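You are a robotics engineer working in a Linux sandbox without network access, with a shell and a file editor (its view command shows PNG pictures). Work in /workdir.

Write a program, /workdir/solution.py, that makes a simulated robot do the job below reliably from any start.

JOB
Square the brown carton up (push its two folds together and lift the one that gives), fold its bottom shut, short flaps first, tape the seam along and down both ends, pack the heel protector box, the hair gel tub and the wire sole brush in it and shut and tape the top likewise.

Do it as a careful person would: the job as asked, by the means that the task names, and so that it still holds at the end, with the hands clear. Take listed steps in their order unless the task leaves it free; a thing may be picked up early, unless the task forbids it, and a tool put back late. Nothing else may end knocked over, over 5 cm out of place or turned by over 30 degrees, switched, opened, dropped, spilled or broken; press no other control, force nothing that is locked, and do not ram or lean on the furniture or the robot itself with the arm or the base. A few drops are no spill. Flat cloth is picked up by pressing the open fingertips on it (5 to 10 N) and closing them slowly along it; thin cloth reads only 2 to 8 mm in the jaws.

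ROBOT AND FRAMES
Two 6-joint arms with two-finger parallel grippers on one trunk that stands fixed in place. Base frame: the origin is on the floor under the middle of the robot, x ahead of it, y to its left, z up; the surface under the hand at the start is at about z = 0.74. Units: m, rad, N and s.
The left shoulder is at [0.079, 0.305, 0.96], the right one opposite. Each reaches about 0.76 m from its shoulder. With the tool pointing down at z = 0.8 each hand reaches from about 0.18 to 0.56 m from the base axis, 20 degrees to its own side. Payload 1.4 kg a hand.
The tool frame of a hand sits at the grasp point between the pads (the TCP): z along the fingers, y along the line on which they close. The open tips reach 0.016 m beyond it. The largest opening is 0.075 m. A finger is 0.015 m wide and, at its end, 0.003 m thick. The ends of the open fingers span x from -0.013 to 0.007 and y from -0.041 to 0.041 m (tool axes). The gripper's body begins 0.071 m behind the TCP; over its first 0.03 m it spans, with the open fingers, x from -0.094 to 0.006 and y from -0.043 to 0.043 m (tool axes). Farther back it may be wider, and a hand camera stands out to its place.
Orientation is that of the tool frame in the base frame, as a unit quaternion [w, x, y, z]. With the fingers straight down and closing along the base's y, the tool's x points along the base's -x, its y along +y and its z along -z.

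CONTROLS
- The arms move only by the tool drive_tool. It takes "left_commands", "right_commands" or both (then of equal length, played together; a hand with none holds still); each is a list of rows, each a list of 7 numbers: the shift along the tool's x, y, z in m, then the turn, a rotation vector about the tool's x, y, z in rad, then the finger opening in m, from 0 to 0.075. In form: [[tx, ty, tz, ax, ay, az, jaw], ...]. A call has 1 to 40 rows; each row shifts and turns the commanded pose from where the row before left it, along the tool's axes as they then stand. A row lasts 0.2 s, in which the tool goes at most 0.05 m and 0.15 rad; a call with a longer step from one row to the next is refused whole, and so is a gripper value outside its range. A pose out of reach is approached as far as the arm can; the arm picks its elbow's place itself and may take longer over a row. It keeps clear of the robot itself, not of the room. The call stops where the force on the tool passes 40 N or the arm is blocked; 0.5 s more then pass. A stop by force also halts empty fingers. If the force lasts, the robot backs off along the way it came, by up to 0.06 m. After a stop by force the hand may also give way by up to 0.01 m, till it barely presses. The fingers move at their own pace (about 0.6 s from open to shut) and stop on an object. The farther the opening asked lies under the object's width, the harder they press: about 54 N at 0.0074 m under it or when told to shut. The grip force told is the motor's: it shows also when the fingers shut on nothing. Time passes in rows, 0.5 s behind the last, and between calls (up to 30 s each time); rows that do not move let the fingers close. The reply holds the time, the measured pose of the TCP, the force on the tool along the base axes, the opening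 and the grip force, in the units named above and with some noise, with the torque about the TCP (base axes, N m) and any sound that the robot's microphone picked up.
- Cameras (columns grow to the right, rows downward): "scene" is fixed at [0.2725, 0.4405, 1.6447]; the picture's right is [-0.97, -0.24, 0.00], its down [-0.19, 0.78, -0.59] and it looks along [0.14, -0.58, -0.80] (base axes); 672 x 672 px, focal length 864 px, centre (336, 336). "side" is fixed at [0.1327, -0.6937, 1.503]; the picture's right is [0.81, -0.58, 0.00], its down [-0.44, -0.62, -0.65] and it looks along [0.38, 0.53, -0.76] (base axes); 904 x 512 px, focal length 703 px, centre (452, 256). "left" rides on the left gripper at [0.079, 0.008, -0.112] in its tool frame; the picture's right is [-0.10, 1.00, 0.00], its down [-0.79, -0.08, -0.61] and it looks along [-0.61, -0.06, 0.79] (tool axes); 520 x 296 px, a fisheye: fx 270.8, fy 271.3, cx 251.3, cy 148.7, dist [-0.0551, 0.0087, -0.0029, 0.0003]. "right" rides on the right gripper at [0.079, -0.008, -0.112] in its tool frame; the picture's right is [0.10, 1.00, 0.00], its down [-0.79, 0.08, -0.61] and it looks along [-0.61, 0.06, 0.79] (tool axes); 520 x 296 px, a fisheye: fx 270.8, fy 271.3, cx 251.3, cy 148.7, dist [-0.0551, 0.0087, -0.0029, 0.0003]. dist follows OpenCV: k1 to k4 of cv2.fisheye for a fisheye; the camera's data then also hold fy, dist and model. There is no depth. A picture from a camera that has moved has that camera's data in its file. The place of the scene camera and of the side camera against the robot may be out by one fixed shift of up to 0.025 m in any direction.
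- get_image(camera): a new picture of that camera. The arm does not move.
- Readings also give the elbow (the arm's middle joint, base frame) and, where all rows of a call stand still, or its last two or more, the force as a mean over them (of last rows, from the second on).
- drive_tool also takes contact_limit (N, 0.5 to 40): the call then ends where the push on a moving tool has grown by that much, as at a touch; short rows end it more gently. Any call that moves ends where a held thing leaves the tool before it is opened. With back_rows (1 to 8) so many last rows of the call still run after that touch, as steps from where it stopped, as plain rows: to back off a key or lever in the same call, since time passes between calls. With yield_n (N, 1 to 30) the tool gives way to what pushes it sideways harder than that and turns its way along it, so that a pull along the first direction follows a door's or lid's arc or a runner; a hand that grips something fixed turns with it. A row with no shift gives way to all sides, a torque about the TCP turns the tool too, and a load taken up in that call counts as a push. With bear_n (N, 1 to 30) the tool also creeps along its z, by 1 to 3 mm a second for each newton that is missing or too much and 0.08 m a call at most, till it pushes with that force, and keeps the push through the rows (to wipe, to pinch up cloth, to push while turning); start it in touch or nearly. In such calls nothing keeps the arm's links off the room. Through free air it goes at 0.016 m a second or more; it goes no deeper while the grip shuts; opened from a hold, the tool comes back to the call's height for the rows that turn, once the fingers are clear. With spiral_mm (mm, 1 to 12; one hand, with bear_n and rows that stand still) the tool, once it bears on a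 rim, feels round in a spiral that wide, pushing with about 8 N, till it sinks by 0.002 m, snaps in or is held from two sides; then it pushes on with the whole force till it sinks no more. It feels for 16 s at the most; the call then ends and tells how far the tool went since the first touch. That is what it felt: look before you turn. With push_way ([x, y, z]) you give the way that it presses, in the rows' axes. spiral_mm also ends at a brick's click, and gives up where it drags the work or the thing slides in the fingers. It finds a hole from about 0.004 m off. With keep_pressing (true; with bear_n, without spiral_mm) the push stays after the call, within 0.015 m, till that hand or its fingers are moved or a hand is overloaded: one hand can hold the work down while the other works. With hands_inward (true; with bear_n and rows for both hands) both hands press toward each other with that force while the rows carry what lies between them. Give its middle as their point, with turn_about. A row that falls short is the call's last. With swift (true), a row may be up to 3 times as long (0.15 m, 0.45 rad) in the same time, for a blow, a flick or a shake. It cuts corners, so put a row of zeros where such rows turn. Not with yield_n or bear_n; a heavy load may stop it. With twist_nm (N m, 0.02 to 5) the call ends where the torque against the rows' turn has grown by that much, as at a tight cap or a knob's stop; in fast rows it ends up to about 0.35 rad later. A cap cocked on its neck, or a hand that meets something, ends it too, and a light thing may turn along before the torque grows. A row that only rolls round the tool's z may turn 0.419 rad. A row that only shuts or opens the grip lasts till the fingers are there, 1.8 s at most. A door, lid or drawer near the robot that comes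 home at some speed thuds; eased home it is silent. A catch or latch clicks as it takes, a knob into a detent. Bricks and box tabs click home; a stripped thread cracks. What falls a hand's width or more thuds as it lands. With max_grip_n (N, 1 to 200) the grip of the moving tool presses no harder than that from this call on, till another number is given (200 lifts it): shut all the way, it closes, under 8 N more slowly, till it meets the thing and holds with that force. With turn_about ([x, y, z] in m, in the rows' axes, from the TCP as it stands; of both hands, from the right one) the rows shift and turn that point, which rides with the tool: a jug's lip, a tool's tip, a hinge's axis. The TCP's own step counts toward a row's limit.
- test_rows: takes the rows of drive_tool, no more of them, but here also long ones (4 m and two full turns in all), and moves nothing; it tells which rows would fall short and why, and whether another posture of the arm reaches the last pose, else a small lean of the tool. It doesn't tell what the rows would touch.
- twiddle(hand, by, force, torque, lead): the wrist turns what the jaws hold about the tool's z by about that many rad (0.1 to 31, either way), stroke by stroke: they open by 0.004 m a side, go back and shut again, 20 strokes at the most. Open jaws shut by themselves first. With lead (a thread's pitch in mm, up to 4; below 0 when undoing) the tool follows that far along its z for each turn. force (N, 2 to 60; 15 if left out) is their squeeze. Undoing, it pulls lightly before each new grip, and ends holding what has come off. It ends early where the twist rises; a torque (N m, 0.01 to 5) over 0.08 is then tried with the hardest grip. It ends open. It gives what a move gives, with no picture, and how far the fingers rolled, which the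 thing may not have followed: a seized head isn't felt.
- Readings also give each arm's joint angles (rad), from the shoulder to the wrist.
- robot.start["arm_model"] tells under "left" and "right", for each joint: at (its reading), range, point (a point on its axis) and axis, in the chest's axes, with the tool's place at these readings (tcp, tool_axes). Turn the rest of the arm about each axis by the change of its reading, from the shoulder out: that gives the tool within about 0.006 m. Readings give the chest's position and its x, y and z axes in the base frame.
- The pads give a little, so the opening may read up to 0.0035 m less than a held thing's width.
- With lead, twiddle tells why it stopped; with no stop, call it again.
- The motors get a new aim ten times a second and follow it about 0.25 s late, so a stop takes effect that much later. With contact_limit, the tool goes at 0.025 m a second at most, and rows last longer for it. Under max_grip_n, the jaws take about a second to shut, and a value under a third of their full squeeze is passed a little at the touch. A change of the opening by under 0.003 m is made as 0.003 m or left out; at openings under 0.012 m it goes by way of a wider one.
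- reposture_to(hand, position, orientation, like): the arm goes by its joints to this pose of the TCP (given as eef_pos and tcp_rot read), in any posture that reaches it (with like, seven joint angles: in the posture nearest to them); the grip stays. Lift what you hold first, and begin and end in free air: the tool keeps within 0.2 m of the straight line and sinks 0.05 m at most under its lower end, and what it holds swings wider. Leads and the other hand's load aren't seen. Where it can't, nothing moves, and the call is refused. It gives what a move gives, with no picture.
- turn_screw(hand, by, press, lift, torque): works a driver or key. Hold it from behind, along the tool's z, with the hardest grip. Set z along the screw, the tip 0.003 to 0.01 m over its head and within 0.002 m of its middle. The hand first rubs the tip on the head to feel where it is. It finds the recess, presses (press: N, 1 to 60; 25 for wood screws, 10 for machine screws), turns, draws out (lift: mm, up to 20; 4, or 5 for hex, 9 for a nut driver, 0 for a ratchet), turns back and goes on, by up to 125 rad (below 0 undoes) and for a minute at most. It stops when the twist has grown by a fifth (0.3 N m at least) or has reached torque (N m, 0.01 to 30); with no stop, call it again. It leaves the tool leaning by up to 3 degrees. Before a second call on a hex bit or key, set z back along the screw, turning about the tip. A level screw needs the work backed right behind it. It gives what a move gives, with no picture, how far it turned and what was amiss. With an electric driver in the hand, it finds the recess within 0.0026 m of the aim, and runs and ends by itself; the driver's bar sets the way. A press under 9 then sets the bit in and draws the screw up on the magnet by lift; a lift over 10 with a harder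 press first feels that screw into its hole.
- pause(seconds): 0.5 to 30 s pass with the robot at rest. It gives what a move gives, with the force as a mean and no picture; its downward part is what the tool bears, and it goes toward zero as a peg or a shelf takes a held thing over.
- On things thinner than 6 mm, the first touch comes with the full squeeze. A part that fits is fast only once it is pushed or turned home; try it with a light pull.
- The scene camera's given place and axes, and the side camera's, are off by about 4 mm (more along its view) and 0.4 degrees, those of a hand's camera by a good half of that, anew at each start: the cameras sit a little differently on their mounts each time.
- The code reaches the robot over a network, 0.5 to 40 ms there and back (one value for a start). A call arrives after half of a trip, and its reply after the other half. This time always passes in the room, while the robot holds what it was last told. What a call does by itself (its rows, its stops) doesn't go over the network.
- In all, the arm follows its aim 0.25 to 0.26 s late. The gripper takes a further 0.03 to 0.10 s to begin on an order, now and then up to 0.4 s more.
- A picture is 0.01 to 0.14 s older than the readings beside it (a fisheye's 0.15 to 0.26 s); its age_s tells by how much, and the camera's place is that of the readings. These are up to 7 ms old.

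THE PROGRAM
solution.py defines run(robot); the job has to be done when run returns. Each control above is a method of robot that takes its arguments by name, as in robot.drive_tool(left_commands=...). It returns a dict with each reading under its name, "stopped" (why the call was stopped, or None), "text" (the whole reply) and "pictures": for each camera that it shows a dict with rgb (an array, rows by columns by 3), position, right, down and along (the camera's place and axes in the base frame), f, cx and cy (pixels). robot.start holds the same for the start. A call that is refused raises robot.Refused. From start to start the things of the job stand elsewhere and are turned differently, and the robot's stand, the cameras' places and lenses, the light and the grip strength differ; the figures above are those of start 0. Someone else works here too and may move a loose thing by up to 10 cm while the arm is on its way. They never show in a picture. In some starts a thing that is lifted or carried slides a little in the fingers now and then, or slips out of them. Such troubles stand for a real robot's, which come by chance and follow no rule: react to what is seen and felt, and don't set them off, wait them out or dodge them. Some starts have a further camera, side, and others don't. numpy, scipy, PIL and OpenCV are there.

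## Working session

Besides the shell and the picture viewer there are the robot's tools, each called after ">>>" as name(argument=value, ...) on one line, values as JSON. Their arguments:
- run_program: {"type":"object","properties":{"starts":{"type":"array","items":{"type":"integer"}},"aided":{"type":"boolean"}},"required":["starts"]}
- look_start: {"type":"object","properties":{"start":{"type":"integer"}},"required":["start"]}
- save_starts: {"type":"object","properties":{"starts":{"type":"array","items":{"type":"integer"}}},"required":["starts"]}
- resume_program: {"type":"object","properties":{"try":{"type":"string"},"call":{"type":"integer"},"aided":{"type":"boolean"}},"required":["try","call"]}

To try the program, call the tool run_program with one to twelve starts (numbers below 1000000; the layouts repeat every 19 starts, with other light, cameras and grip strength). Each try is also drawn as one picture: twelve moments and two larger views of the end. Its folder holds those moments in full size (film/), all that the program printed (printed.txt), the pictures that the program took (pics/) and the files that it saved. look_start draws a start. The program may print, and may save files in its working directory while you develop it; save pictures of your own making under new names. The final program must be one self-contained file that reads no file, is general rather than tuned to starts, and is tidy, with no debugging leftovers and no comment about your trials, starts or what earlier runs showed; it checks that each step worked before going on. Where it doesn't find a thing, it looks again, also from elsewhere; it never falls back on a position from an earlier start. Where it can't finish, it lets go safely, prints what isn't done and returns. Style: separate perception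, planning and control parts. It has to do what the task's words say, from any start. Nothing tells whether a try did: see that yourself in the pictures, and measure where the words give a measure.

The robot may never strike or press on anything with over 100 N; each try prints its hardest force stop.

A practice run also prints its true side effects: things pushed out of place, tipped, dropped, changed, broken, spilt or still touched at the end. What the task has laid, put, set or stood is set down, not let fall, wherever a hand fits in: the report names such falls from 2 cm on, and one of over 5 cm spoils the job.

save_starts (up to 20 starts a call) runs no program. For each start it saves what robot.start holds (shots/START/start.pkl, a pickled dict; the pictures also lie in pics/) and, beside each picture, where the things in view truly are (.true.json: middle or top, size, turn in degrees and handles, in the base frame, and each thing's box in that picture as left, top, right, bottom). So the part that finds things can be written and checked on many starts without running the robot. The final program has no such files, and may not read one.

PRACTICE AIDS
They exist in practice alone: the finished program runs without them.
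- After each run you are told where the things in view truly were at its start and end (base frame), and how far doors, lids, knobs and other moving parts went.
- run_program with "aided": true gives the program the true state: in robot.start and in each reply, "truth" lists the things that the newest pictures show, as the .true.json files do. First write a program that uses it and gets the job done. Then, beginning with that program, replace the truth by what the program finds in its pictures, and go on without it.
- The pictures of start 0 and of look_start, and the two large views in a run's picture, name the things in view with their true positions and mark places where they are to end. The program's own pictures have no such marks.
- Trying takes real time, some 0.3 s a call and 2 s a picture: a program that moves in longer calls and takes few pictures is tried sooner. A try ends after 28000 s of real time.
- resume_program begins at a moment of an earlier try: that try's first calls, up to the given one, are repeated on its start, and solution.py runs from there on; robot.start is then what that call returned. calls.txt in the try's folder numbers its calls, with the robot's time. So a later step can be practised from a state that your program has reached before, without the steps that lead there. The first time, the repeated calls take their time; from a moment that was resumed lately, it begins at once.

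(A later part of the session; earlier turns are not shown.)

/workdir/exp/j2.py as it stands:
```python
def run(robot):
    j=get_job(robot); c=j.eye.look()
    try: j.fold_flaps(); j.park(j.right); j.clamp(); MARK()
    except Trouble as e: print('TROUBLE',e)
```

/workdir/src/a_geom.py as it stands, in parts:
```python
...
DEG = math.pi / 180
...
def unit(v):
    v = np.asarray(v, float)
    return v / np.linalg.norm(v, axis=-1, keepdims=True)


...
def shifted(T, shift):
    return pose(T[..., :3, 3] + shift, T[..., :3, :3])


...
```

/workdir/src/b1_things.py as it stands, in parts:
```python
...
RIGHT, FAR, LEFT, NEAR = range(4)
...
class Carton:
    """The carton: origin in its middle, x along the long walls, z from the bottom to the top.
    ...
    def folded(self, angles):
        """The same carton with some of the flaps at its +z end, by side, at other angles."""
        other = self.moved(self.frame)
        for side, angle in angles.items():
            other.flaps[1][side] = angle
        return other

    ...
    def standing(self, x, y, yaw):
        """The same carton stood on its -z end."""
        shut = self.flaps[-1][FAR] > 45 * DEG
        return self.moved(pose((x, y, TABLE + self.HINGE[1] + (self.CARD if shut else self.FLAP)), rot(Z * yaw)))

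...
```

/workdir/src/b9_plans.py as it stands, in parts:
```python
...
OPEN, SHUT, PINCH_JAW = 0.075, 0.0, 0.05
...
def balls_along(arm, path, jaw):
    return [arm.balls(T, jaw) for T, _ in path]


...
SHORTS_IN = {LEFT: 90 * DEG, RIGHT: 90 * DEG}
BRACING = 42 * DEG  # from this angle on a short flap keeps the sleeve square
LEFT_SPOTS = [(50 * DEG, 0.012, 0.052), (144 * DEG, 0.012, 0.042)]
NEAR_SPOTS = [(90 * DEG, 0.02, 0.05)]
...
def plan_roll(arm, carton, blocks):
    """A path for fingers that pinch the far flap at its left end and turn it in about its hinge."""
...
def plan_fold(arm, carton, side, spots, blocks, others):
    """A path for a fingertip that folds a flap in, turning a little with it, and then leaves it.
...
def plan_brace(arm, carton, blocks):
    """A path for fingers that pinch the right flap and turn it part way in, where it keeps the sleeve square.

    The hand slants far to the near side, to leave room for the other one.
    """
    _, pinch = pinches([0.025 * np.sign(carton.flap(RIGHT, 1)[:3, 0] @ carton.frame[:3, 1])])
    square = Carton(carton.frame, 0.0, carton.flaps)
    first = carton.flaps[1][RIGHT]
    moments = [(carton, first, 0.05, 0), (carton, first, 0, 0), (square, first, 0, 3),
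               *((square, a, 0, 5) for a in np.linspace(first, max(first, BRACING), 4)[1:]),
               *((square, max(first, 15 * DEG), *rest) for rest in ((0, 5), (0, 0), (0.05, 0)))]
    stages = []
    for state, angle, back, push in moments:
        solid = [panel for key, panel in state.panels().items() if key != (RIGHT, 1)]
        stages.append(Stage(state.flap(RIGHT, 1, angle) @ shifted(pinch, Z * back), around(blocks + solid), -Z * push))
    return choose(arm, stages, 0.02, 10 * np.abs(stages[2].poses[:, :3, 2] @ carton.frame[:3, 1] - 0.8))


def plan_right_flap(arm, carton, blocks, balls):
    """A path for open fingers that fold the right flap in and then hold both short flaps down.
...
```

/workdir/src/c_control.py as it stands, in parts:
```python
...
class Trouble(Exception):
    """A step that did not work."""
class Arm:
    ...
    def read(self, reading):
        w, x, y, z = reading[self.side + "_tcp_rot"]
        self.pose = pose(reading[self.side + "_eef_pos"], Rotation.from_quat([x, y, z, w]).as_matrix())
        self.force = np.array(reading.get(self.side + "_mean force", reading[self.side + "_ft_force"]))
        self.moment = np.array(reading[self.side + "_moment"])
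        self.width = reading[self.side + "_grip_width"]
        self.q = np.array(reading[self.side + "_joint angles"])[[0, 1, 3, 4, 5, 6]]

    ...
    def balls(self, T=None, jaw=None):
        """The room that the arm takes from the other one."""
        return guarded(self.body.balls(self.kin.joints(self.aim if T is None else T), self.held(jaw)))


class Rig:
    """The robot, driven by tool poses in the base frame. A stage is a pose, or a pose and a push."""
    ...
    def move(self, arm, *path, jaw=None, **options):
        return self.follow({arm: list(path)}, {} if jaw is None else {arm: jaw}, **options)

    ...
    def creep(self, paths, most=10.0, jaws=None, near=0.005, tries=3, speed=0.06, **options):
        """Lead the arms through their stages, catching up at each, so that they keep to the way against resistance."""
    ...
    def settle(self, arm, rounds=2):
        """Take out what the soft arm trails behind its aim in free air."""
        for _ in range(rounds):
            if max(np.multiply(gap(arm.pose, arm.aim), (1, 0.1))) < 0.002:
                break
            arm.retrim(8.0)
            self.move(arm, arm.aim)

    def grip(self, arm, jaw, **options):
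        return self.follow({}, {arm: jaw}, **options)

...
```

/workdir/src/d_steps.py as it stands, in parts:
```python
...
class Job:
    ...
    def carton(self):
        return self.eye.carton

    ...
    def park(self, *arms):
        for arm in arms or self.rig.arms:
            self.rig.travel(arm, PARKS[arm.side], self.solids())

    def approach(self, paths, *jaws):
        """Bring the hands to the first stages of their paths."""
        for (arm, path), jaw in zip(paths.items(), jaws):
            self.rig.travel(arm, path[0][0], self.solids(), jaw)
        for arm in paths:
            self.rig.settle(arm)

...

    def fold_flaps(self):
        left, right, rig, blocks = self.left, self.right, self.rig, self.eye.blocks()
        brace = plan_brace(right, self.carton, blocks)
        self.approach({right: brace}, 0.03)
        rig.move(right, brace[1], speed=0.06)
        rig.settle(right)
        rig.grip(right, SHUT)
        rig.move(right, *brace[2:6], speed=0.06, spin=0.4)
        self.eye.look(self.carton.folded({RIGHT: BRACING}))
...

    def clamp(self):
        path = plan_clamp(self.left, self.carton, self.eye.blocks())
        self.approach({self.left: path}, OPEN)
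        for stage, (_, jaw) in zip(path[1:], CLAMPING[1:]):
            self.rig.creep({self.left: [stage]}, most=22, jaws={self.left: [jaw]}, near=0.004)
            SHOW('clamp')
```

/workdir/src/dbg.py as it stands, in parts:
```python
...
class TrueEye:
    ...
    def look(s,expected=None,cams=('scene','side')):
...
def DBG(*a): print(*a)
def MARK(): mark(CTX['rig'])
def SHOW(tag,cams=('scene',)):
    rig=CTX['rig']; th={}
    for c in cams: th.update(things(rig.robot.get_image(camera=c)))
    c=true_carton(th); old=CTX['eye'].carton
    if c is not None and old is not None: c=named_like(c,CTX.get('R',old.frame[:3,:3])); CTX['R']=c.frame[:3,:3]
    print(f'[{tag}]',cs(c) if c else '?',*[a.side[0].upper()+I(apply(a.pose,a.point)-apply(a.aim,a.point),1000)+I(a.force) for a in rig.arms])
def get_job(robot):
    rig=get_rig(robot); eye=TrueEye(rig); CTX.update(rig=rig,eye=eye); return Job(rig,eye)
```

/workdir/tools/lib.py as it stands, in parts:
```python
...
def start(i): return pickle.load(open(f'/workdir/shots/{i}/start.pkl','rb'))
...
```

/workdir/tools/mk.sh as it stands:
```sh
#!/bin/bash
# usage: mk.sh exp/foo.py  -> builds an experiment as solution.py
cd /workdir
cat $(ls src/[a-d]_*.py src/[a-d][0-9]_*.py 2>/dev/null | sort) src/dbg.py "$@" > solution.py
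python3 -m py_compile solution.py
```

```bash
cd /workdir && python3 - <<'E'
s=open('src/d_steps.py').read()
a=s.index("    def fold_flaps(self):"); b=s.index("    def clamp(self):")
new='''    def crease_left_flap(self):
        """Bend the left flap so far over that it stays down, while the right hand keeps the sleeve square."""
        left, right, rig, blocks = self.left, self.right, self.rig, self.eye.blocks()
        brace = plan_brace(right, self.carton, blocks)
        self.approach({right: brace}, 0.03)
        rig.move(right, brace[1], speed=0.06)
        rig.settle(right)
        rig.grip(right, SHUT)
        rig.move(right, *brace[2:6], speed=0.06, spin=0.4)
        self.eye.look(self.carton.folded({RIGHT: BRACING}))
        SHOW('braced'); MARK()
        holds = [brace[5 if k < 5 else 6] for k in range(9)]
        crease = plan_fold(left, self.carton, LEFT, LEFT_SPOTS, blocks, balls_along(right, holds, 0.004))
        self.approach({left: crease}, SHUT)
        rig.move(left, crease[1], speed=0.06)
        for stage, hold in zip(crease[2:11], holds):
            rig.creep({left: [stage], right: [hold]}, most=12, tries=2)
            SHOW('crease')
        left.trim = right.trim = np.zeros(6)
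        rig.move(left, *crease[11:], speed=0.08)
        rig.move(right, brace[7], speed=0.08, spin=0.5)
        rig.grip(right, 0.03)
        rig.move(right, brace[8], speed=0.08)
        self.eye.look(self.carton.folded({LEFT: 82 * DEG, RIGHT: 15 * DEG}))
        SHOW('creased'); MARK()
        if self.carton.flaps[1][LEFT] < 0.9: raise Trouble('crease')

    def fold_flaps(self):
        left, right, rig, blocks = self.left, self.right, self.rig, self.eye.blocks()
        roll = plan_roll(left, self.carton, blocks)
        self.approach({left: roll}, 0.03)
        rig.move(left, roll[1], speed=0.06)
        rig.grip(left, SHUT)
        rig.move(left, roll[2])
        self.eye.look()
        SHOW('pinch'); MARK()
        hold = plan_right_flap(right, self.carton, blocks, np.vstack(balls_along(left, roll[2:6:3], 0.004)))
        DBG(right.note)
        self.approach({right: hold}, OPEN)
        for stage in hold[1:10]:
            rig.creep({right: [stage], left: [roll[2]]}, most=10, tries=2)
            SHOW('short')
        if max(abs(right.lag)) > 0.015: raise Trouble('jam')
        left.trim = np.zeros(6)
        for stage in roll[3:6]:
            rig.move(left, stage, speed=0.06, spin=0.4)
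            SHOW('roll')
        right.trim = np.zeros(6)
        rig.grip(right, 0.045)
        rig.move(right, hold[-1], speed=0.06)
        SHOW('R off')
        rig.move(right, shifted(right.aim, Z * 0.04 + self.carton.frame[:3, 0] * 0.04))
        rig.move(left, *roll[6:9], speed=0.06, spin=0.4)
        self.eye.look(self.carton.folded({**SHORTS_IN, FAR: 80 * DEG}))
        SHOW('rolled'); MARK()
        if self.carton.flaps[1][FAR] < 0.9: raise Trouble('roll')
        near = plan_fold(right, self.carton, NEAR, NEAR_SPOTS, blocks, [left.balls()] * 9)
        DBG(right.note)
        self.approach({right: near}, SHUT)
        rig.move(right, *near[1:3], speed=0.06)
        for stage in near[3:11]:
            rig.creep({right: [stage]}, most=14)
            SHOW('near')
        right.trim = np.zeros(6)
        rig.move(right, *near[11:], speed=0.06)
        rig.move(left, *roll[9:11], speed=0.06, spin=0.4)
        rig.grip(left, 0.016)
        rig.move(left, roll[11], speed=0.06)
        self.eye.look(self.carton.folded({FAR: 48 * DEG, NEAR: 52 * DEG}))
        SHOW('let go'); MARK()

'''
open('src/d_steps.py','w').write(s[:a]+new+s[b:])
open('exp/j2.py','w').write('''def run(robot):
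    j=get_job(robot); c=j.eye.look()
    try: j.crease_left_flap(); j.fold_flaps(); j.park(j.right); j.clamp(); MARK()
    except Trouble as e: print('TROUBLE',e)
''')
E
tools/mk.sh exp/j2.py
```

```text
(no output)
```

>>> resume_program(try="050_start0", call=97, aided=true)

```text
start 0: the program ran to its end; ended at 125 s after 47 calls; force stops 0; side effects: carton left bottom is still touched; picture: runs/057_start0/film.png
truly, at the start (base frame, m): brown carton middle [0.43, -0.27, 0.742], turned -58.0 degrees; heel protector box middle [0.326, 0.103, 0.764], turned -165.0 degrees; brown carton inside top [0.394, -0.292, 0.808], turned -58.0 degrees; hair gel tub middle [0.406, 0.044, 0.766], turned -168.0 degrees; wire sole brush middle [0.383, -0.042, 0.761], turned -171.0 degrees; brown carton front bottom flap middle [0.361, -0.312, 0.742], turned to 0.0 degrees (shut 90.0, open 0.0); brown carton left bottom flap middle [0.346, -0.28, 0.748], turned to 0.0 degrees (shut 90.0, open 0.0); brown carton back bottom flap middle [0.429, -0.423, 0.75], turned to 0.0 degrees (shut 90.0, open 0.0); brown carton left wall middle [0.412, -0.24, 0.748], turned to 2.0 degrees (shut 90.0, open 0.0); brown carton back wall middle [0.498, -0.381, 0.75], turned to 178.0 degrees (shut 90.0, open 0.0); brown carton left top flap middle [0.478, -0.199, 0.748], turned to 0.0 degrees (shut 90.0, open 0.0); brown carton front top flap middle [0.499, -0.227, 0.742], turned to 0.0 degrees (shut 90.0, open 0.0); brown carton back top flap middle [0.567, -0.338, 0.75], turned to 0.0 degrees (shut 90.0, open 0.0); red tape gun middle [0.46, -0.673, 0.769], turned 5.0 degrees; goods board middle [0.366, 0.038, 0.744], turned -168.0 degrees; carton leaflet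 middle [0.785, -0.317, 0.873], turned -107.0 degrees
truly, at the end (base frame, m): brown carton middle [0.344, -0.279, 0.854], turned -49.0 degrees; heel protector box middle [0.326, 0.103, 0.764], turned -165.0 degrees; brown carton inside top [0.394, -0.235, 0.896], turned -49.0 degrees; hair gel tub middle [0.406, 0.044, 0.766], turned -168.0 degrees; wire sole brush middle [0.379, -0.013, 0.761], turned -175.0 degrees; brown carton left bottom flap middle [0.345, -0.183, 0.921], turned to 46.5 degrees (shut 90.0, open 0.0); brown carton right bottom flap middle [0.458, -0.307, 0.929], turned to 21.5 degrees (shut 90.0, open 0.0); brown carton back bottom flap middle [0.453, -0.2, 0.935], turned to -1.4 degrees (shut 90.0, open 0.0); brown carton left wall middle [0.331, -0.163, 0.854], turned to 84.4 degrees (shut 90.0, open 0.0); brown carton front bottom flap middle [0.343, -0.28, 0.935], turned to -1.8 degrees (shut 90.0, open 0.0); brown carton right wall middle [0.465, -0.317, 0.854], turned to 84.4 degrees (shut 90.0, open 0.0); brown carton back wall middle [0.452, -0.201, 0.854], turned to 95.6 degrees (shut 90.0, open 0.0); brown carton left top flap middle [0.332, -0.164, 0.777], turned to 1.2 degrees (shut 90.0, open 0.0); brown carton front top flap middle [0.344, -0.279, 0.773], turned to 0.2 degrees (shut 90.0, open 0.0); brown carton back top flap middle [0.452, -0.201, 0.773], turned to 0.7 degrees (shut 90.0, open 0.0); brown carton right top flap middle [0.465, -0.317, 0.777], turned to -0.0 degrees (shut 90.0, open 0.0)
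truly, parts that move: brown carton front bottom flap turns from 90 (shut) to 0 (open) degrees: 0 at the start, -13.1 to 0 on the way, -1.8 at the end; brown carton left bottom flap turns from 90 (shut) to 0 (open) degrees: 0 at the start, 0 to 67.5 on the way, 46.5 at the end; brown carton back bottom flap turns from 90 (shut) to 0 (open) degrees: 0 at the start, -6.2 to 1 on the way, -1.4 at the end; brown carton left wall turns from 90 (shut) to 0 (open) degrees: 2 at the start, 2 to 85.5 on the way, 84.4 at the end; brown carton back wall turns from 90 (shut) to 0 (open) degrees: 178 at the start, 94.5 to 178 on the way, 95.6 at the end; brown carton left top flap turns from 90 (shut) to 0 (open) degrees: 0 at the start, 0 to 1.2 on the way, 1.2 at the end; brown carton front top flap turns from 90 (shut) to 0 (open) degrees: 0 at the start, 0 to 1.5 on the way, 0.2 at the end; brown carton back top flap turns from 90 (shut) to 0 (open) degrees: 0 at the start, -0.9 to 1.4 on the way, 0.7 at the end
resume at [88.      0.4269 -0.1425  0.9872  0.2397 -0.5483  0.9977] nearest 0.0015620499351813898
[braced] c(395 -228 854) yaw-49 z(0 0 100) sk5 +(41 -0 0 0) -(-0 1 1 1) L(2 -4 1)(1 -2 1) R(0 3 -1)(-4 -2 7)
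MARK  t 99.5 call 109
[crease] c(395 -228 854) yaw-49 z(0 0 100) sk5 +(41 -0 0 0) -(-0 1 1 1) L(-2 -0 0)(-1 1 1) R(0 3 -1)(-0 0 7)
[crease] c(393 -232 856) yaw-48 z(1 -1 100) sk7 +(43 -2 10 0) -(-0 0 1 1) L(-1 3 -4)(-3 4 1) R(0 -0 -2)(0 -1 4)
[crease] c(388 -240 854) yaw-44 z(0 0 100) sk11 +(42 -6 27 -2) -(-0 -1 1 1) L(2 -1 6)(-4 6 2) R(0 -2 -2)(1 -3 4)
[crease] c(388 -240 854) yaw-44 z(0 0 100) sk11 +(42 -6 44 -7) -(-0 -1 1 1) L(1 -2 7)(-4 6 4) R(0 -2 -2)(0 -3 4)
[crease] c(389 -241 854) yaw-44 z(0 0 100) sk10 +(42 -5 57 -11) -(-0 -1 1 1) L(2 -3 10)(-7 10 9) R(0 -3 -2)(2 -6 2)
[crease] c(395 -246 854) yaw-46 z(0 0 100) sk8 +(18 -2 64 -11) -(-0 -0 1 1) L(8 -6 19)(-6 9 11) R(3 -8 -3)(6 -5 2)
[crease] c(395 -246 854) yaw-46 z(0 0 100) sk8 +(17 -2 67 -13) -(-0 -1 1 2) L(9 -8 29)(-7 10 16) R(2 -7 -3)(4 -5 2)
[crease] c(395 -246 854) yaw-46 z(-0 -0 100) sk8 +(17 -2 68 -13) -(-0 -1 1 2) L(9 -13 39)(-4 7 18) R(2 -7 -2)(4 -6 3)
  <stopped in row 2 (left hand): the arm was blocked; the commanded pose is now the measured one>[crease] c(405 -250 856) yaw-51 z(-1 2 100) sk4 +(19 -2 64 -3) -(-0 1 1 0) L(0 0 0)(-0 1 2) R(0 0 0)(-0 -2 -0)
[creased] c(398 -240 854) yaw-49 z(0 0 100) sk6 +(22 -1 47 -2) -(-0 1 1 0) L(-9 7 -13)(-0 0 0) R(-4 7 -5)(-3 -1 -2)
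MARK  t 125.3 call 144
TROUBLE crease
```

```bash
cd /workdir && cat exp/close.py | head -60; cat exp/f1.py | head -40; ls runs | tr '\n' ' '
```

```text
RIGHT,FAR,LEFT,NEAR=range(4)
def space(carton, blocks, touched=(), balls=None, also=()):
    p=carton.panels()
    return Obstacles(list(blocks)+[b for k,b in p.items() if k not in touched], balls, [p[k] for k in touched]+list(also))
def plan_fold(arm, carton, blocks, side, angles, along=0.0, radius=0.05, force=lambda a:0.0, balls=None, state=None, jaw=0.0, turns=TURNS, cost=0.0, least=0.0):
    stages=[]
    for i,a in enumerate([angles[0]]+list(angles)):
        c=(state(a) if state else carton).folded({side:a}); F=c.flap(side,1); n=F[:3,1]
        x=along*np.sign(F[:3,0]@(c.frame[:3,0] if side%2 else c.frame[:3,1]))
        p=apply(F,[x,Carton.CARD+(0.02 if i==0 else 0),radius])
        stages.append(Stage(touching(p,n,turns,jaw),space(c,blocks,[(side,1),(side,0)]+[(k,1) for k in range(4) if c.flaps[1][k]>80*DEG and a>70*DEG and k!=side],None if balls is None else balls[min(i,len(balls)-1)],[c.folded({side:max(c.flaps[1][side]*0,a-25*DEG)}).panels()[side,1]]),-n*force(a)*(i>0)))
        into=-turns[:,:,2]@n; cost=cost+np.where(into<-0.3,np.inf,2*np.maximum(0,0.25-into)/len(angles))
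    return choose(arm,stages,jaw,cost,least)
def balls_of(arm,path,jaw=0.0): return [arm.balls(T,jaw) for T,_ in path]
def plan_hold(R,c,blocks,balls=None):
    u,f=c.frame[:3,0],c.frame[:3,1]
    c1=c.folded({LEFT:93*DEG,RIGHT:93*DEG}); turns=turns_about(u); off=np.repeat([-0.02,-0.01,0,0.01],len(turns)); turns=np.tile(turns,(4,1,1))
    top=apply(c.frame,[0,0,Carton.HINGE[0]+Carton.CARD])+np.outer(off,f)
    c2=c1.folded({NEAR:45*DEG}); T=[(0,1),(2,1)]
    def space(cc,blocks,T): return Obstacles(blocks+[b for k,b in cc.panels().items() if k not in T],balls)
    stg=[Stage(touching(top+Z*h,Z,turns,OPEN),space(cc,blocks,T),-Z*p) for h,cc,p in ((0.04,c1,0),(-0.006,c1,1),(-0.006,c2,1))]
    out=choose(R,stg,OPEN,0.5*(1+turns[:,2,2])); print('hold',R.note,end=' ')
    if out is None: why(R,stg,OPEN,1)
    return out
def plan_long(L,R,c,blocks,hold):
    c1=c.folded({LEFT:93*DEG,RIGHT:93*DEG}); rb=balls_of(R,hold,OPEN)
    near=plan_fold(L,c1,blocks,NEAR,np.array([0,15,30,45,60,75,90])*DEG,along=-0.04,force=lambda a:3+2*a,balls=[rb[2]]*5+[None]); print('near',L.note,end=' ')
    c3=c1.folded({NEAR:90*DEG})
    far=plan_fold(R,c3,blocks,FAR,np.array([0,15,30,45,60,75,90])*DEG,along=0.03,force=lambda a:3+2*a,balls=balls_of(L,near)[-1:]); print('far',R.note)
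    return near,far
def plan_seam(L,c,blocks,x=-0.055,jaw=0.05,push=16):
    c=c.folded(dict.fromkeys(range(4),90*DEG)); f=c.frame[:3,1]
    turns=np.concatenate([turns_about(rot(Z*a*DEG)@f) for a in range(-40,41,10)])
    top=apply(c.frame,[x,0,Carton.HINGE[1]+Carton.CARD])
    stg=[Stage(touching(top,Z,turns,jaw),space(c,blocks,[(k,1) for k in range(4)]),-Z*push)]
    return choose(L,stg,jaw,1-np.abs(turns[:,:,1]@f)+2*np.abs(turns[:,:,2]@c.frame[:3,0]-0.65))
def plan_crease(arm,c,blocks,side,depth=0.03):
    W=c.wall(side); n=W[:3,1]; f=c.frame[:3,1]
    turns=turns_about(n); off=np.repeat([-0.04,-0.03,-0.02,-0.01,0,0.01],len(turns)); turns=np.tile(turns,(6,1,1))
    cc=c.folded({side:120*DEG}); sp=Obstacles(blocks+[b for k,b in cc.panels().items() if k not in ((side,1),(side,0))])
    at=lambda inward,h: pose(apply(W,[0,-inward,Carton.HINGE[0]+h])+np.outer(off,f)-turns@TIP,turns)
    out=choose(arm,[Stage(at(*k),sp) for k in ((0.014,0.055),(0.014,-depth),(0.0,-depth))],0.055,0.3*(1+turns[:,2,2])); print('crease',arm.note,end=' ')
    return out
def plan_both_long(L,R,c,blocks,A=np.array([0,15,30,45,60,75,90])*DEG):
    both=lambda a: c.folded({NEAR:a,FAR:a,LEFT:90*DEG,RIGHT:90*DEG}); force=lambda a: 3+2*a
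    far=plan_fold(R,c,blocks,FAR,A,state=both,radius=0.045,force=force); print('far',R.note,end=' ')
    near=plan_fold(L,c,blocks,NEAR,A,state=both,radius=0.045,force=force,balls=balls_of(R,far),least=-0.01); print('near',L.note)
    return near,far
def plan_roll(arm,c,blocks,side,angles=np.array([0,15,30,45,60,76])*DEG,push=8):
    """pinch a long flap near its left end and turn it in"""
    u=c.frame[:3,0]; s=np.sign(c.flap(side,1)[:3,0]@u)
    psi=np.arange(30,131,5)*DEG
    z=np.outer(np.sin(psi),X*s)-np.outer(np.cos(psi),Z)
    holds=pose((-s*0.078,Carton.CARD/2,0.047),np.concatenate([axes(z,Y),axes(z,-Y)]))
    back=holds@pose(-Z*0.055); stages=[]
    for a,h,p in [(angles[0],back,0)]+[(a,holds,push) for a in angles]+[(angles[-1],back,0)]:
        cc=c.folded({side:a,LEFT:90*DEG,RIGHT:90*DEG})
        sp=Obstacles(blocks+[b for k,b in cc.panels().items() if k not in ((side,1),(LEFT,1),(LEFT,0))])
        stages.append(Stage(cc.flap(side,1)@h,sp,-Z*p))
    out=choose(arm,stages,0.01,np.tile(np.abs(psi-75*DEG),2)*0.3,-0.02); print('roll',side,arm.note,end=' ')
def run(robot):
    rig=get_rig(robot); L,R=rig.arms
    rig.move(L,shifted(L.aim,vec(0.03,0,0.0)),shifted(L.aim,vec(0.03,0.03,0.06)),speed=0.05); rig.rest(1)
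    th=see(rig); c=true_carton(th); st(rig,'stand',[L]); B=true_blocks(th)
    def at(side,a,arm,F=0,out=0.0,rho=0.052):
        Fl=c.flap(side,-1,a*DEG); n=c.wall(side)[:3,1]
        z=unit(-Z*math.cos(20*DEG)-n*math.sin(20*DEG)+X*0.3)
        Rm=axes(z,Y)
        off=-X*0.02
        return (tip_pose(apply(Fl,[0,0.0036+0.003+out,rho])+off,Rm),-Fl[:3,1]*F)
    sides={L:2,R:0}
    for a in (R,L): rig.travel(a,at(sides[a],0,a,out=0.03)[0],B,jaw=SHUT)
    mark(rig)
    now=0
    for goal in (90,125):
        rig.follow({a:[at(sides[a],now,a)] for a in (L,R)},speed=0.08)
        for g in np.arange(now+30,goal+29,30).clip(0,goal):
            rig.follow({a:[at(sides[a],x,a,3) for x in (g-20,g-10,g)] for a in (L,R)},speed=0.06); st(rig,f'f{g}')
        snap(rig,f'f{goal}','side')
        rig.follow({a:[at(sides[a],x,a) for x in np.arange(goal,-1,-15)] for a in (L,R)},speed=0.1); st(rig,'free',[])
        now=int(things(rig.reply).get('brown carton left bottom flap',{'now':30})['now'])-5
    mark(rig)
    snap(rig,'end','side')
002_start0 003_start15 004_start15 005_start15 006_start15 007_start15 008_start15 009_start15 010_start15 011_start15 012_start15 013_start15 014_start15 015_start15 016_start15 017_start15 018_start15 019_start15 020_start15 021_start15 022_start15 023_start15 024_start15 025_start15 026_start15 027_start15 028_start15 029_start15 030_start15 031_start15 032_start15 033_start15 034_start15 035_start15 036_start15 037_start15 038_start15 039_start15 040_start15 041_start15 042_start4 043_start0 044_start0 045_start0 046_start0 047_start0 048_start0 049_start0 050_start0 051_start0 052_start0 053_start0 054_start0 055_start0 056_start0 057_start0 
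```

View /workdir/runs/057_start0/film.png

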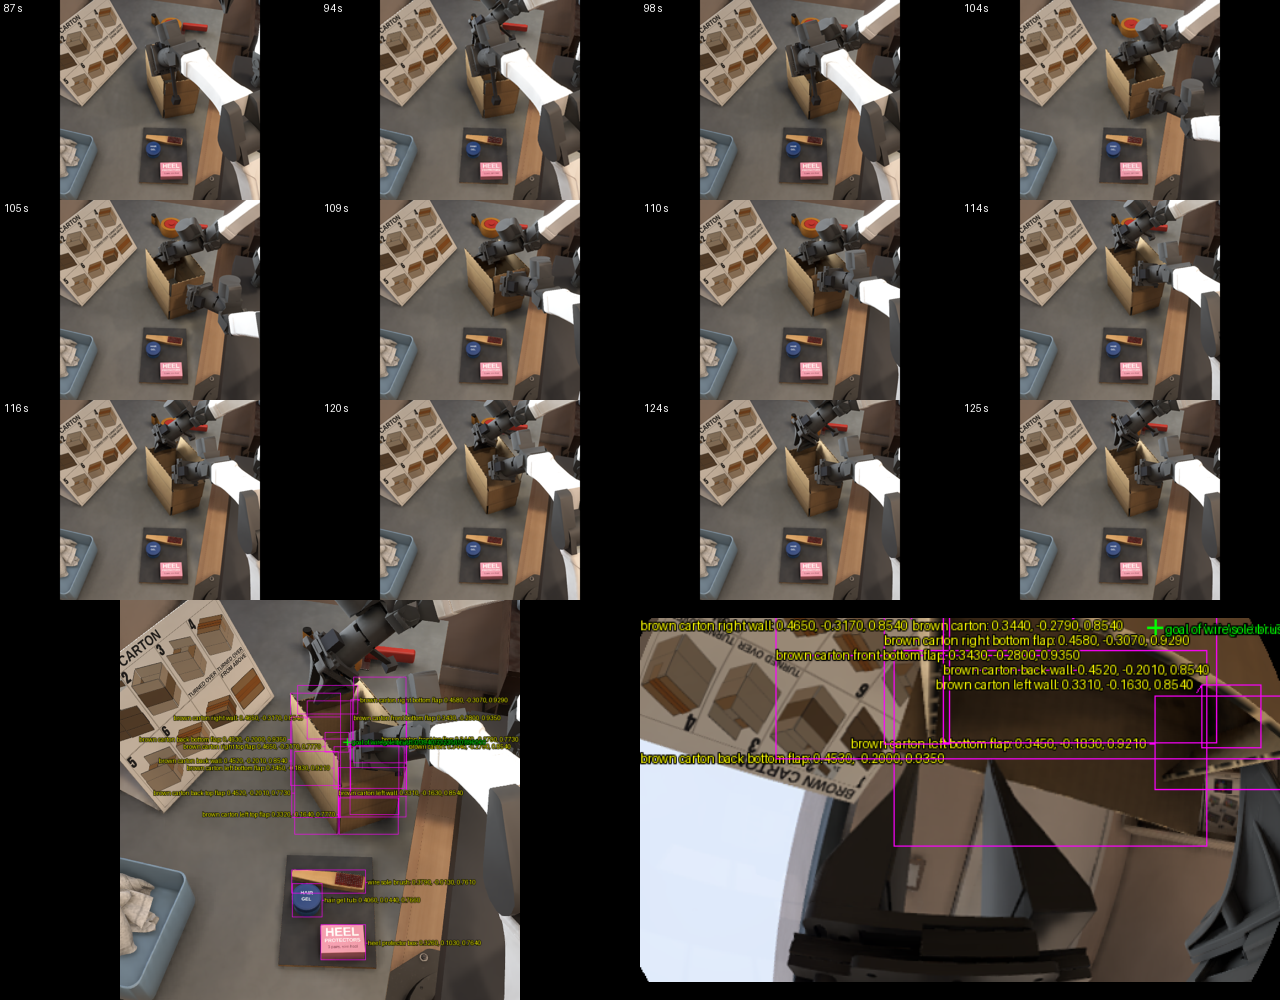

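```bash
cd /workdir && for d in runs/01[4-9]* runs/02*; do if grep -q "f30\|crease\|diag\|f90" $d/printed.txt 2>/dev/null; then echo "== $d"; grep -v MARK $d/printed.txt | sed -e 's/box([^)]*)//' -e 's/up([^)]*)//' -e 's/|t .*//' -e 's/[LR](\([-0-9 ]*\)) lag/lag/g' | cut -c1-130 | head -14; fi; done
```

```text
== runs/020_start15
resume at [120.       0.452   -0.0969   0.9842   0.3587  -0.4172   0.9692] nearest 0.00037416573867745675
[stand] lag(1 -1 -6) F(-0 -0 -1)  yaw-74 |W 73 73|b 0 0 0 1
[f30] lag(-1 7 4) F(-5 7 1) lag(1 -8 3) F(3 -5 4)  yaw-72 |W 73 73|b 15 14 -2 -2
[f60] lag(1 22 9) F(-8 12 5) lag(5 -21 7) F(-1 -6 5)  yaw-72 |W 73 73|b 26 27 -5 -6
[f90] lag(3 40 8) F(-5 11 6) lag(14 -34 18) F(-0 -6 8)  yaw-69 |W 74 74|b 32 31 -7 -7
[free]  yaw-66 |W 77 77|b 13 13 -2 -1
[f38] lag(-1 4 4) F(-2 6 2) lag(0 -3 4) F(1 -3 3)  yaw-64 |W 76 76|b 25 25 -4 -4
[f68] lag(1 13 17) F(-4 7 8) lag(10 -22 8) F(6 -5 8)  yaw-64 |W 76 76|b 38 29 -8 -5
[f98] lag(6 12 33) F(-8 10 11) lag(20 -33 18) F(2 -7 9)  yaw-64 |W 76 76|b 53 30 -15 -5
[f125] lag(11 9 19) F(0 2 6) lag(24 -26 24) F(3 -3 12)  yaw-64 |W 87 87|b 102 15 -3 -1
[free]  yaw-65 |W 86 86|b 53 14 -3 -1
== runs/021_start15
resume at [146.4      0.4314   0.0002   0.9612   0.4853  -0.2053   0.9593] nearest 0.0003605551275464099
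[f45] lag(-1 2 1) F(-3 2 -1) lag(-9 12 -9) F(4 0 2)  yaw-66 |W 85 85|b 53 15 -3 -1
[f90] lag(-6 8 -14) F(-2 3 -1) lag(-3 -7 -13) F(6 1 1)  yaw-67 |W 84 84|b 56 14 -3 -1
[f120] lag(-7 15 -5) F(-2 0 3) lag(0 -16 -15) F(-9 -4 -1)  yaw-70 |W 86 86|b 65 14 -3 -2
[f140] lag(-13 20 -8) F(-1 -1 4) lag(3 -21 -11) F(0 1 1)  yaw-72 |W 86 86|b 67 14 -3 -2
apart 0.09372851385391531
!!MARGIN right -0.054
   TEXT right hand out of reach, approached as far as the arm can: row 12 (row 12: joint 4 at its end (1 is at the shoulder); shor
[free]  yaw-66 |W 83 83|b 47 14 -3 -2
[seen]  yaw-66 |W 83 83|b 47 14 -3 -2
[l30] lag(10 22 3) F(13 4 6) lag(-2 -20 2) F(-10 -9 4)  yaw-53 |W 89 89|b 47 14 3 3
[l60] lag(31 31 19) F(11 7 12) lag(-22 -29 19) F(-9 -9 16)  yaw-53 |W 89 89|b 47 14 3 3
[l90] lag(47 36 41) F(2 11 16) lag(-31 -32 42) F(-6 -10 26)  yaw-53 |W 89 89|b 47 14 3 3
apart 0.06884655466837022
== runs/022_start15
resume at [130.2      0.4305   0.0344   0.9608   0.4862  -0.2406   0.9639] nearest 0.0002828427124746124
!!MARGIN right -0.181
   TEXT right hand out of reach, approached as far as the arm can: row 4 (row 4: joint 4 at its end (1 is at the shoulder); short 
!!MARGIN right -0.158
   TEXT right hand out of reach, approached as far as the arm can: row 2 (row 2: joint 4 at its end (1 is at the shoulder); short 
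[touch] lag(0 0 0) F(-2 1 0) lag(0 0 0) F(8 -1 -0)  yaw-74 |W 73 73|b 0 0 0 1
!!MARGIN right -0.149
   TEXT right hand out of reach, approached as far as the arm can: row 3 (row 3: joint 4 at its end (1 is at the shoulder); short 
[squared] lag(0 0 0) F(-4 4 -2) lag(0 0 0) F(-2 -0 0)  yaw-73 |W 74 74|b 0 0 0 1
!!MARGIN right -0.219
   TEXT right hand out of reach, approached as far as the arm can: row 1 (row 1: joint 4 at its end (1 is at the shoulder); short 
[free] lag(0 0 0) F(3 -1 0) lag(0 0 0) F(-2 -0 0)  yaw-73 |W 74 74|b 0 0 0 1
[f30] lag(-5 -0 6) F(-6 8 1) lag(7 -2 -0) F(10 -4 7)  yaw-67 |W 75 75|b 21 18 -3 -2
[f60] lag(-3 6 13) F(2 4 9) lag(5 -7 8) F(4 -4 10)  yaw-67 |W 75 75|b 40 38 -9 -9
== runs/026_start15
resume at [150.9      0.4397  -0.0439   0.9842   0.4981  -0.1725   0.9826] nearest 0.00026457513110644565
crease (0.38, 0.0166, 0.0166) [down] lag(-4 2 2) F(-7 -5 1)  yaw-66 |W 87 87|b 131 78 -1 -1
[pinch] lag(-2 0 1) F(-5 -6 0)  yaw-67 |W 87 87|b 146 78 -1 -1
0.0265
[out] lag(-0 1 2) F(3 2 1)  yaw-67 |W 87 87|b 93 78 -1 -1
crease (0.4, 0.0157, 0.0157) [down] lag(-3 1 -1) F(0 -0 3)  yaw-66 |W 87 87|b 82 127 -1 -1
[pinch] lag(-3 4 0) F(6 3 1)  yaw-66 |W 87 87|b 82 145 -1 -1
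0.0267
[out] lag(-1 2 2) F(-10 -4 -4)  yaw-66 |W 87 87|b 82 93 -1 -1
far (0.34, 0.0116, 0.0118) near (0.31, 0.0042, 0.0042)
[long1] lag(-3 0 4) F(-5 1 1) lag(-1 1 1) F(12 5 4)  yaw-66 |W 88 88|b 82 84 4 8
[long3] lag(-10 -9 4) F(-6 -3 3) lag(6 2 -2) F(-4 -2 -4)  yaw-65 |W 90 90|b 82 83 10 25
[long5] lag(-18 -15 13) F(-11 1 6) lag(24 10 10) F(9 4 4)  yaw-64 |W 90 90|b 82 83 22 27
[long7] lag(-16 -21 27) F(-9 -2 9) lag(29 13 22) F(10 4 8)  yaw-63 |W 91 91|b 87 85 25 45
```

```bash
cd /workdir && python3 - <<'E'
s=open('src/d_steps.py').read()
old=s[s.index("        holds = [brace[5 if k < 5"):s.index("        left.trim = right.trim = np.zeros(6)\n        rig.move(left, *crease[11:]")]
new='''        holds = [brace[5 if k < 6 else 6] for k in range(9)]
        crease = plan_fold(left, self.carton, LEFT, LEFT_SPOTS, blocks, balls_along(right, holds, 0.004))
        DBG(left.note)
        self.approach({left: crease}, SHUT)
        rig.move(left, crease[1], speed=0.06)
        self.work_in(left, crease[2:8])
        rig.move(right, brace[6], speed=0.08, spin=0.5)
        for stage in crease[8:11]:
            rig.creep({left: [stage]}, most=12, tries=2)
            SHOW('crease')
'''
s=s.replace(old,new)
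s=s.replace('''    def crease_left_flap(self):''','''    def work_in(self, arm, path):
        """Fold a short flap along a path. Where its corner jams on a long flap, ease off: the sleeve then slips square."""
        for stage in path:
            for _ in range(6):
                self.rig.creep({arm: [stage]}, most=9, tries=2)
                SHOW('work')
                if np.linalg.norm(arm.lag) < 0.011:
                    break
                arm.trim = np.zeros(6)
                self.rig.move(arm, shifted(arm.aim, -arm.lag - unit(arm.lag) * 0.006), speed=0.08)
                SHOW('eased')
            else:
                raise Trouble("a short flap jams")

    def crease_left_flap(self):''')
open('src/d_steps.py','w').write(s)
s=open('src/b9_plans.py').read()
s=s.replace("""(square, first, 0, 3),
               *((square, a, 0, 5) for a in np.linspace(first, max(first, BRACING), 4)[1:]),
               *((square, max(first, 15 * DEG), *rest) for rest in ((0, 5), (0, 0), (0.05, 0)))]""","""(square, first, 0, 2),
               *((square, a, 0, 2) for a in np.linspace(first, max(first, BRACING), 4)[1:]),
               *((square, max(first, 15 * DEG), *rest) for rest in ((0, 4), (0, 0), (0.05, 0)))]""")
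open('src/b9_plans.py','w').write(s)
E
cat tools/lib.py; cat > tmp/t.py <<'E'
exec(open('/workdir/tools/lib.py').read())
class Rb: start=start(15)
rig=Rig(Rb); L,R=rig.arms
for x,y,yaw in ((0.395,-0.228,-49),(0.40,-0.22,-56),(0.41,-0.21,-62)):
    c=Carton(np.eye(4),5*DEG).standing(x,y,yaw*DEG)
    b=plan_brace(R,c,[])
    for n in (5,6):
        holds=[b[5 if k<n else 6] for k in range(9)]
        p=plan_fold(L,c.folded({RIGHT:BRACING}),LEFT,LEFT_SPOTS,[],balls_along(R,holds,0.004)); print(yaw,n,p is not None,L.note)
E
python3 tmp/t.py
```

```text
import glob as _g
for _f in sorted(_g.glob('/workdir/src/[a-d]*_*.py'))+['/workdir/src/dbg.py']:
    exec(compile(open(_f).read(),_f,'exec'))
def start(i): return pickle.load(open(f'/workdir/shots/{i}/start.pkl','rb'))
_s=start(0)
KIN={s:Kinematics(_s['arm_model'][s],np.array(_s['chest position'])) for s in SIDES}
BODY={s:Body(KIN[s]) for s in SIDES}
-49 5 True (0.69, 0.0104, 0.0104)
-49 6 True (0.38, 0.005, 0.005)
-56 5 True (0.49, 0.0097, 0.0097)
-56 6 True (0.23, 0.0062, 0.0062)
-62 5 True (0.44, 0.0101, 0.0101)
-62 6 True (0.38, 0.0036, 0.0036)
```

```bash
cd /workdir && tools/mk.sh exp/j2.py
```

```text
(no output)
```

>>> resume_program(try="050_start0", call=97, aided=true)

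```text
start 0: the program ran to its end; ended at 130 s after 56 calls; force stops 0; side effects: carton left bottom is still touched; carton right bottom is still touched; picture: runs/058_start0/film.png
truly, at the start (base frame, m): brown carton middle [0.43, -0.27, 0.742], turned -58.0 degrees; heel protector box middle [0.326, 0.103, 0.764], turned -165.0 degrees; brown carton inside top [0.394, -0.292, 0.808], turned -58.0 degrees; hair gel tub middle [0.406, 0.044, 0.766], turned -168.0 degrees; wire sole brush middle [0.383, -0.042, 0.761], turned -171.0 degrees; brown carton front bottom flap middle [0.361, -0.312, 0.742], turned to 0.0 degrees (shut 90.0, open 0.0); brown carton left bottom flap middle [0.346, -0.28, 0.748], turned to 0.0 degrees (shut 90.0, open 0.0); brown carton back bottom flap middle [0.429, -0.423, 0.75], turned to 0.0 degrees (shut 90.0, open 0.0); brown carton left wall middle [0.412, -0.24, 0.748], turned to 2.0 degrees (shut 90.0, open 0.0); brown carton back wall middle [0.498, -0.381, 0.75], turned to 178.0 degrees (shut 90.0, open 0.0); brown carton left top flap middle [0.478, -0.199, 0.748], turned to 0.0 degrees (shut 90.0, open 0.0); brown carton front top flap middle [0.499, -0.227, 0.742], turned to 0.0 degrees (shut 90.0, open 0.0); brown carton back top flap middle [0.567, -0.338, 0.75], turned to 0.0 degrees (shut 90.0, open 0.0); red tape gun middle [0.46, -0.673, 0.769], turned 5.0 degrees; goods board middle [0.366, 0.038, 0.744], turned -168.0 degrees; carton leaflet middle [0.785, -0.317, 0.873], turned -107.0 degrees
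truly, at the end (base frame, m): brown carton middle [0.342, -0.273, 0.856], turned -53.0 degrees; heel protector box middle [0.326, 0.103, 0.764], turned -165.0 degrees; hair gel tub middle [0.406, 0.044, 0.766], turned -168.0 degrees; wire sole brush middle [0.379, -0.013, 0.761], turned -175.0 degrees; brown carton right bottom flap middle [0.448, -0.298, 0.924], turned to 42.4 degrees (shut 90.0, open 0.0); brown carton left bottom flap middle [0.354, -0.18, 0.912], turned to 66.6 degrees (shut 90.0, open 0.0); brown carton right wall middle [0.46, -0.317, 0.855], turned to 86.4 degrees (shut 90.0, open 0.0); brown carton back bottom flap middle [0.455, -0.197, 0.935], turned to -1.4 degrees (shut 90.0, open 0.0); brown carton left wall middle [0.336, -0.155, 0.855], turned to 86.4 degrees (shut 90.0, open 0.0); brown carton front bottom flap middle [0.342, -0.273, 0.937], turned to -1.5 degrees (shut 90.0, open 0.0); brown carton back wall middle [0.453, -0.198, 0.854], turned to 93.6 degrees (shut 90.0, open 0.0); brown carton right top flap middle [0.459, -0.317, 0.777], turned to -0.0 degrees (shut 90.0, open 0.0); brown carton left top flap middle [0.336, -0.156, 0.777], turned to 1.1 degrees (shut 90.0, open 0.0); brown carton back top flap middle [0.452, -0.2, 0.773], turned to 1.5 degrees (shut 90.0, open 0.0); brown carton front top flap middle [0.342, -0.273, 0.774], turned to 1.2 degrees (shut 90.0, open 0.0); goods board middle [0.366, 0.038, 0.744], turned -168.0 degrees
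truly, parts that move: brown carton front bottom flap turns from 90 (shut) to 0 (open) degrees: 0 at the start, -4.4 to 0 on the way, -1.5 at the end; brown carton left bottom flap turns from 90 (shut) to 0 (open) degrees: 0 at the start, 0 to 77.6 on the way, 66.6 at the end; brown carton back bottom flap turns from 90 (shut) to 0 (open) degrees: 0 at the start, -1.4 to 1 on the way, -1.4 at the end; brown carton left wall turns from 90 (shut) to 0 (open) degrees: 2 at the start, 2 to 86.4 on the way, 86.4 at the end; brown carton back wall turns from 90 (shut) to 0 (open) degrees: 178 at the start, 93.6 to 178 on the way, 93.6 at the end; brown carton left top flap turns from 90 (shut) to 0 (open) degrees: 0 at the start, 0 to 1.2 on the way, 1.1 at the end; brown carton front top flap turns from 90 (shut) to 0 (open) degrees: 0 at the start, 0 to 1.5 on the way, 1.2 at the end; brown carton back top flap turns from 90 (shut) to 0 (open) degrees: 0 at the start, 0 to 1.5 on the way, 1.5 at the end
resume at [88.      0.4269 -0.1425  0.9872  0.2397 -0.5483  0.9977] nearest 0.0015620499351813898
[braced] c(395 -228 854) yaw-49 z(0 0 100) sk5 +(41 -1 0 0) -(-0 1 1 1) L(3 -4 1)(2 -2 0) R(1 1 -1)(-2 -2 3)
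MARK  t 99.0 call 108
(0.25, 0.0053, 0.0053)
[work] c(395 -228 854) yaw-49 z(0 0 100) sk5 +(41 -1 0 0) -(-0 1 1 1) L(-1 0 4)(-2 2 0) R(1 1 -1)(-0 -0 2)
[work] c(395 -232 854) yaw-50 z(1 1 100) sk6 +(41 -1 14 0) -(-0 0 1 1) L(-2 1 -4)(-2 3 2) R(1 -3 -1)(1 -2 2)
[work] c(395 -234 854) yaw-50 z(1 0 100) sk6 +(42 -1 32 -0) -(-0 0 1 1) L(-1 0 2)(-5 8 0) R(1 -5 -1)(2 -1 0)
[work] c(395 -234 855) yaw-50 z(0 0 100) sk6 +(42 -1 50 -3) -(-0 0 1 1) L(-3 -1 3)(-7 11 1) R(1 -5 -1)(1 -2 1)
[work] c(396 -237 855) yaw-51 z(1 1 100) sk5 +(42 -1 65 -4) -(-0 0 1 1) L(2 -2 7)(-8 10 2) R(0 -9 -1)(3 -3 1)
[work] c(397 -238 856) yaw-52 z(2 1 100) sk4 +(43 -1 78 -4) -(-0 0 1 1) L(6 -3 11)(-9 12 7) R(1 -10 -1)(1 -5 2)
[eased] c(397 -237 855) yaw-53 z(2 1 100) sk4 +(42 -1 68 -2) -(-0 1 1 1) L(-2 2 6)(-6 7 -1) R(1 -9 -1)(-0 -3 3)
[work] c(397 -237 855) yaw-52 z(2 1 100) sk4 +(43 -1 71 -2) -(-0 1 1 1) L(3 -5 18)(-2 3 5) R(1 -9 -1)(1 -3 1)
[eased] c(397 -237 855) yaw-52 z(1 1 100) sk4 +(42 -1 63 -2) -(-0 1 1 1) L(-2 5 4)(-4 6 0) R(1 -9 -1)(2 -3 2)
[work] c(397 -237 855) yaw-52 z(1 1 100) sk4 +(42 -1 73 -3) -(-0 1 1 1) L(4 -6 16)(0 1 6) R(1 -9 -1)(1 -3 2)
[eased] c(397 -236 855) yaw-53 z(1 1 100) sk4 +(42 -1 66 -2) -(-0 1 1 1) L(-2 3 2)(-3 6 -1) R(1 -9 -1)(1 -3 3)
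[work] c(397 -236 855) yaw-53 z(1 1 100) sk4 +(42 -1 72 -2) -(-0 1 1 1) L(5 -6 17)(0 0 6) R(1 -9 -1)(1 -2 2)
[eased] c(398 -236 855) yaw-53 z(1 1 100) sk4 +(42 -1 66 -2) -(-0 1 1 1) L(-3 4 2)(-4 5 -0) R(1 -9 -1)(0 -3 1)
[work] c(398 -236 855) yaw-53 z(1 1 100) sk4 +(42 -1 73 -2) -(-0 1 1 1) L(4 -6 17)(-1 1 5) R(1 -9 -1)(1 -3 1)
[eased] c(398 -236 855) yaw-53 z(1 1 100) sk4 +(42 -1 67 -2) -(-0 2 1 1) L(-3 3 2)(-4 5 -0) R(1 -9 -1)(-0 -2 2)
[work] c(398 -236 855) yaw-53 z(1 1 100) sk4 +(42 -1 73 -2) -(-0 2 1 1) L(3 -6 16)(-5 8 5) R(1 -9 -1)(2 -2 2)
[eased] c(398 -236 855) yaw-53 z(1 1 100) sk4 +(42 -1 67 -2) -(-0 2 1 1) L(-2 4 2)(-3 4 0) R(1 -9 -1)(1 -2 3)
TROUBLE a short flap jams
```

```bash
cd /workdir && python3 - <<'E'
s=open('src/d_steps.py').read()
s=s.replace('''            for _ in range(6):
                self.rig.creep({arm: [stage]}, most=9, tries=2)
                SHOW('work')
                if np.linalg.norm(arm.lag) < 0.011:
                    break
                arm.trim = np.zeros(6)
''','''            for _ in range(5):
                self.rig.creep({arm: [stage]}, most=13, tries=4, near=0.009)
                SHOW('work')
                if np.linalg.norm(arm.lag) < 0.012:
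                    break
                arm.trim = np.zeros(6)
''')
open('src/d_steps.py','w').write(s)
E
tools/mk.sh exp/j2.py
```

```text
(no output)
```

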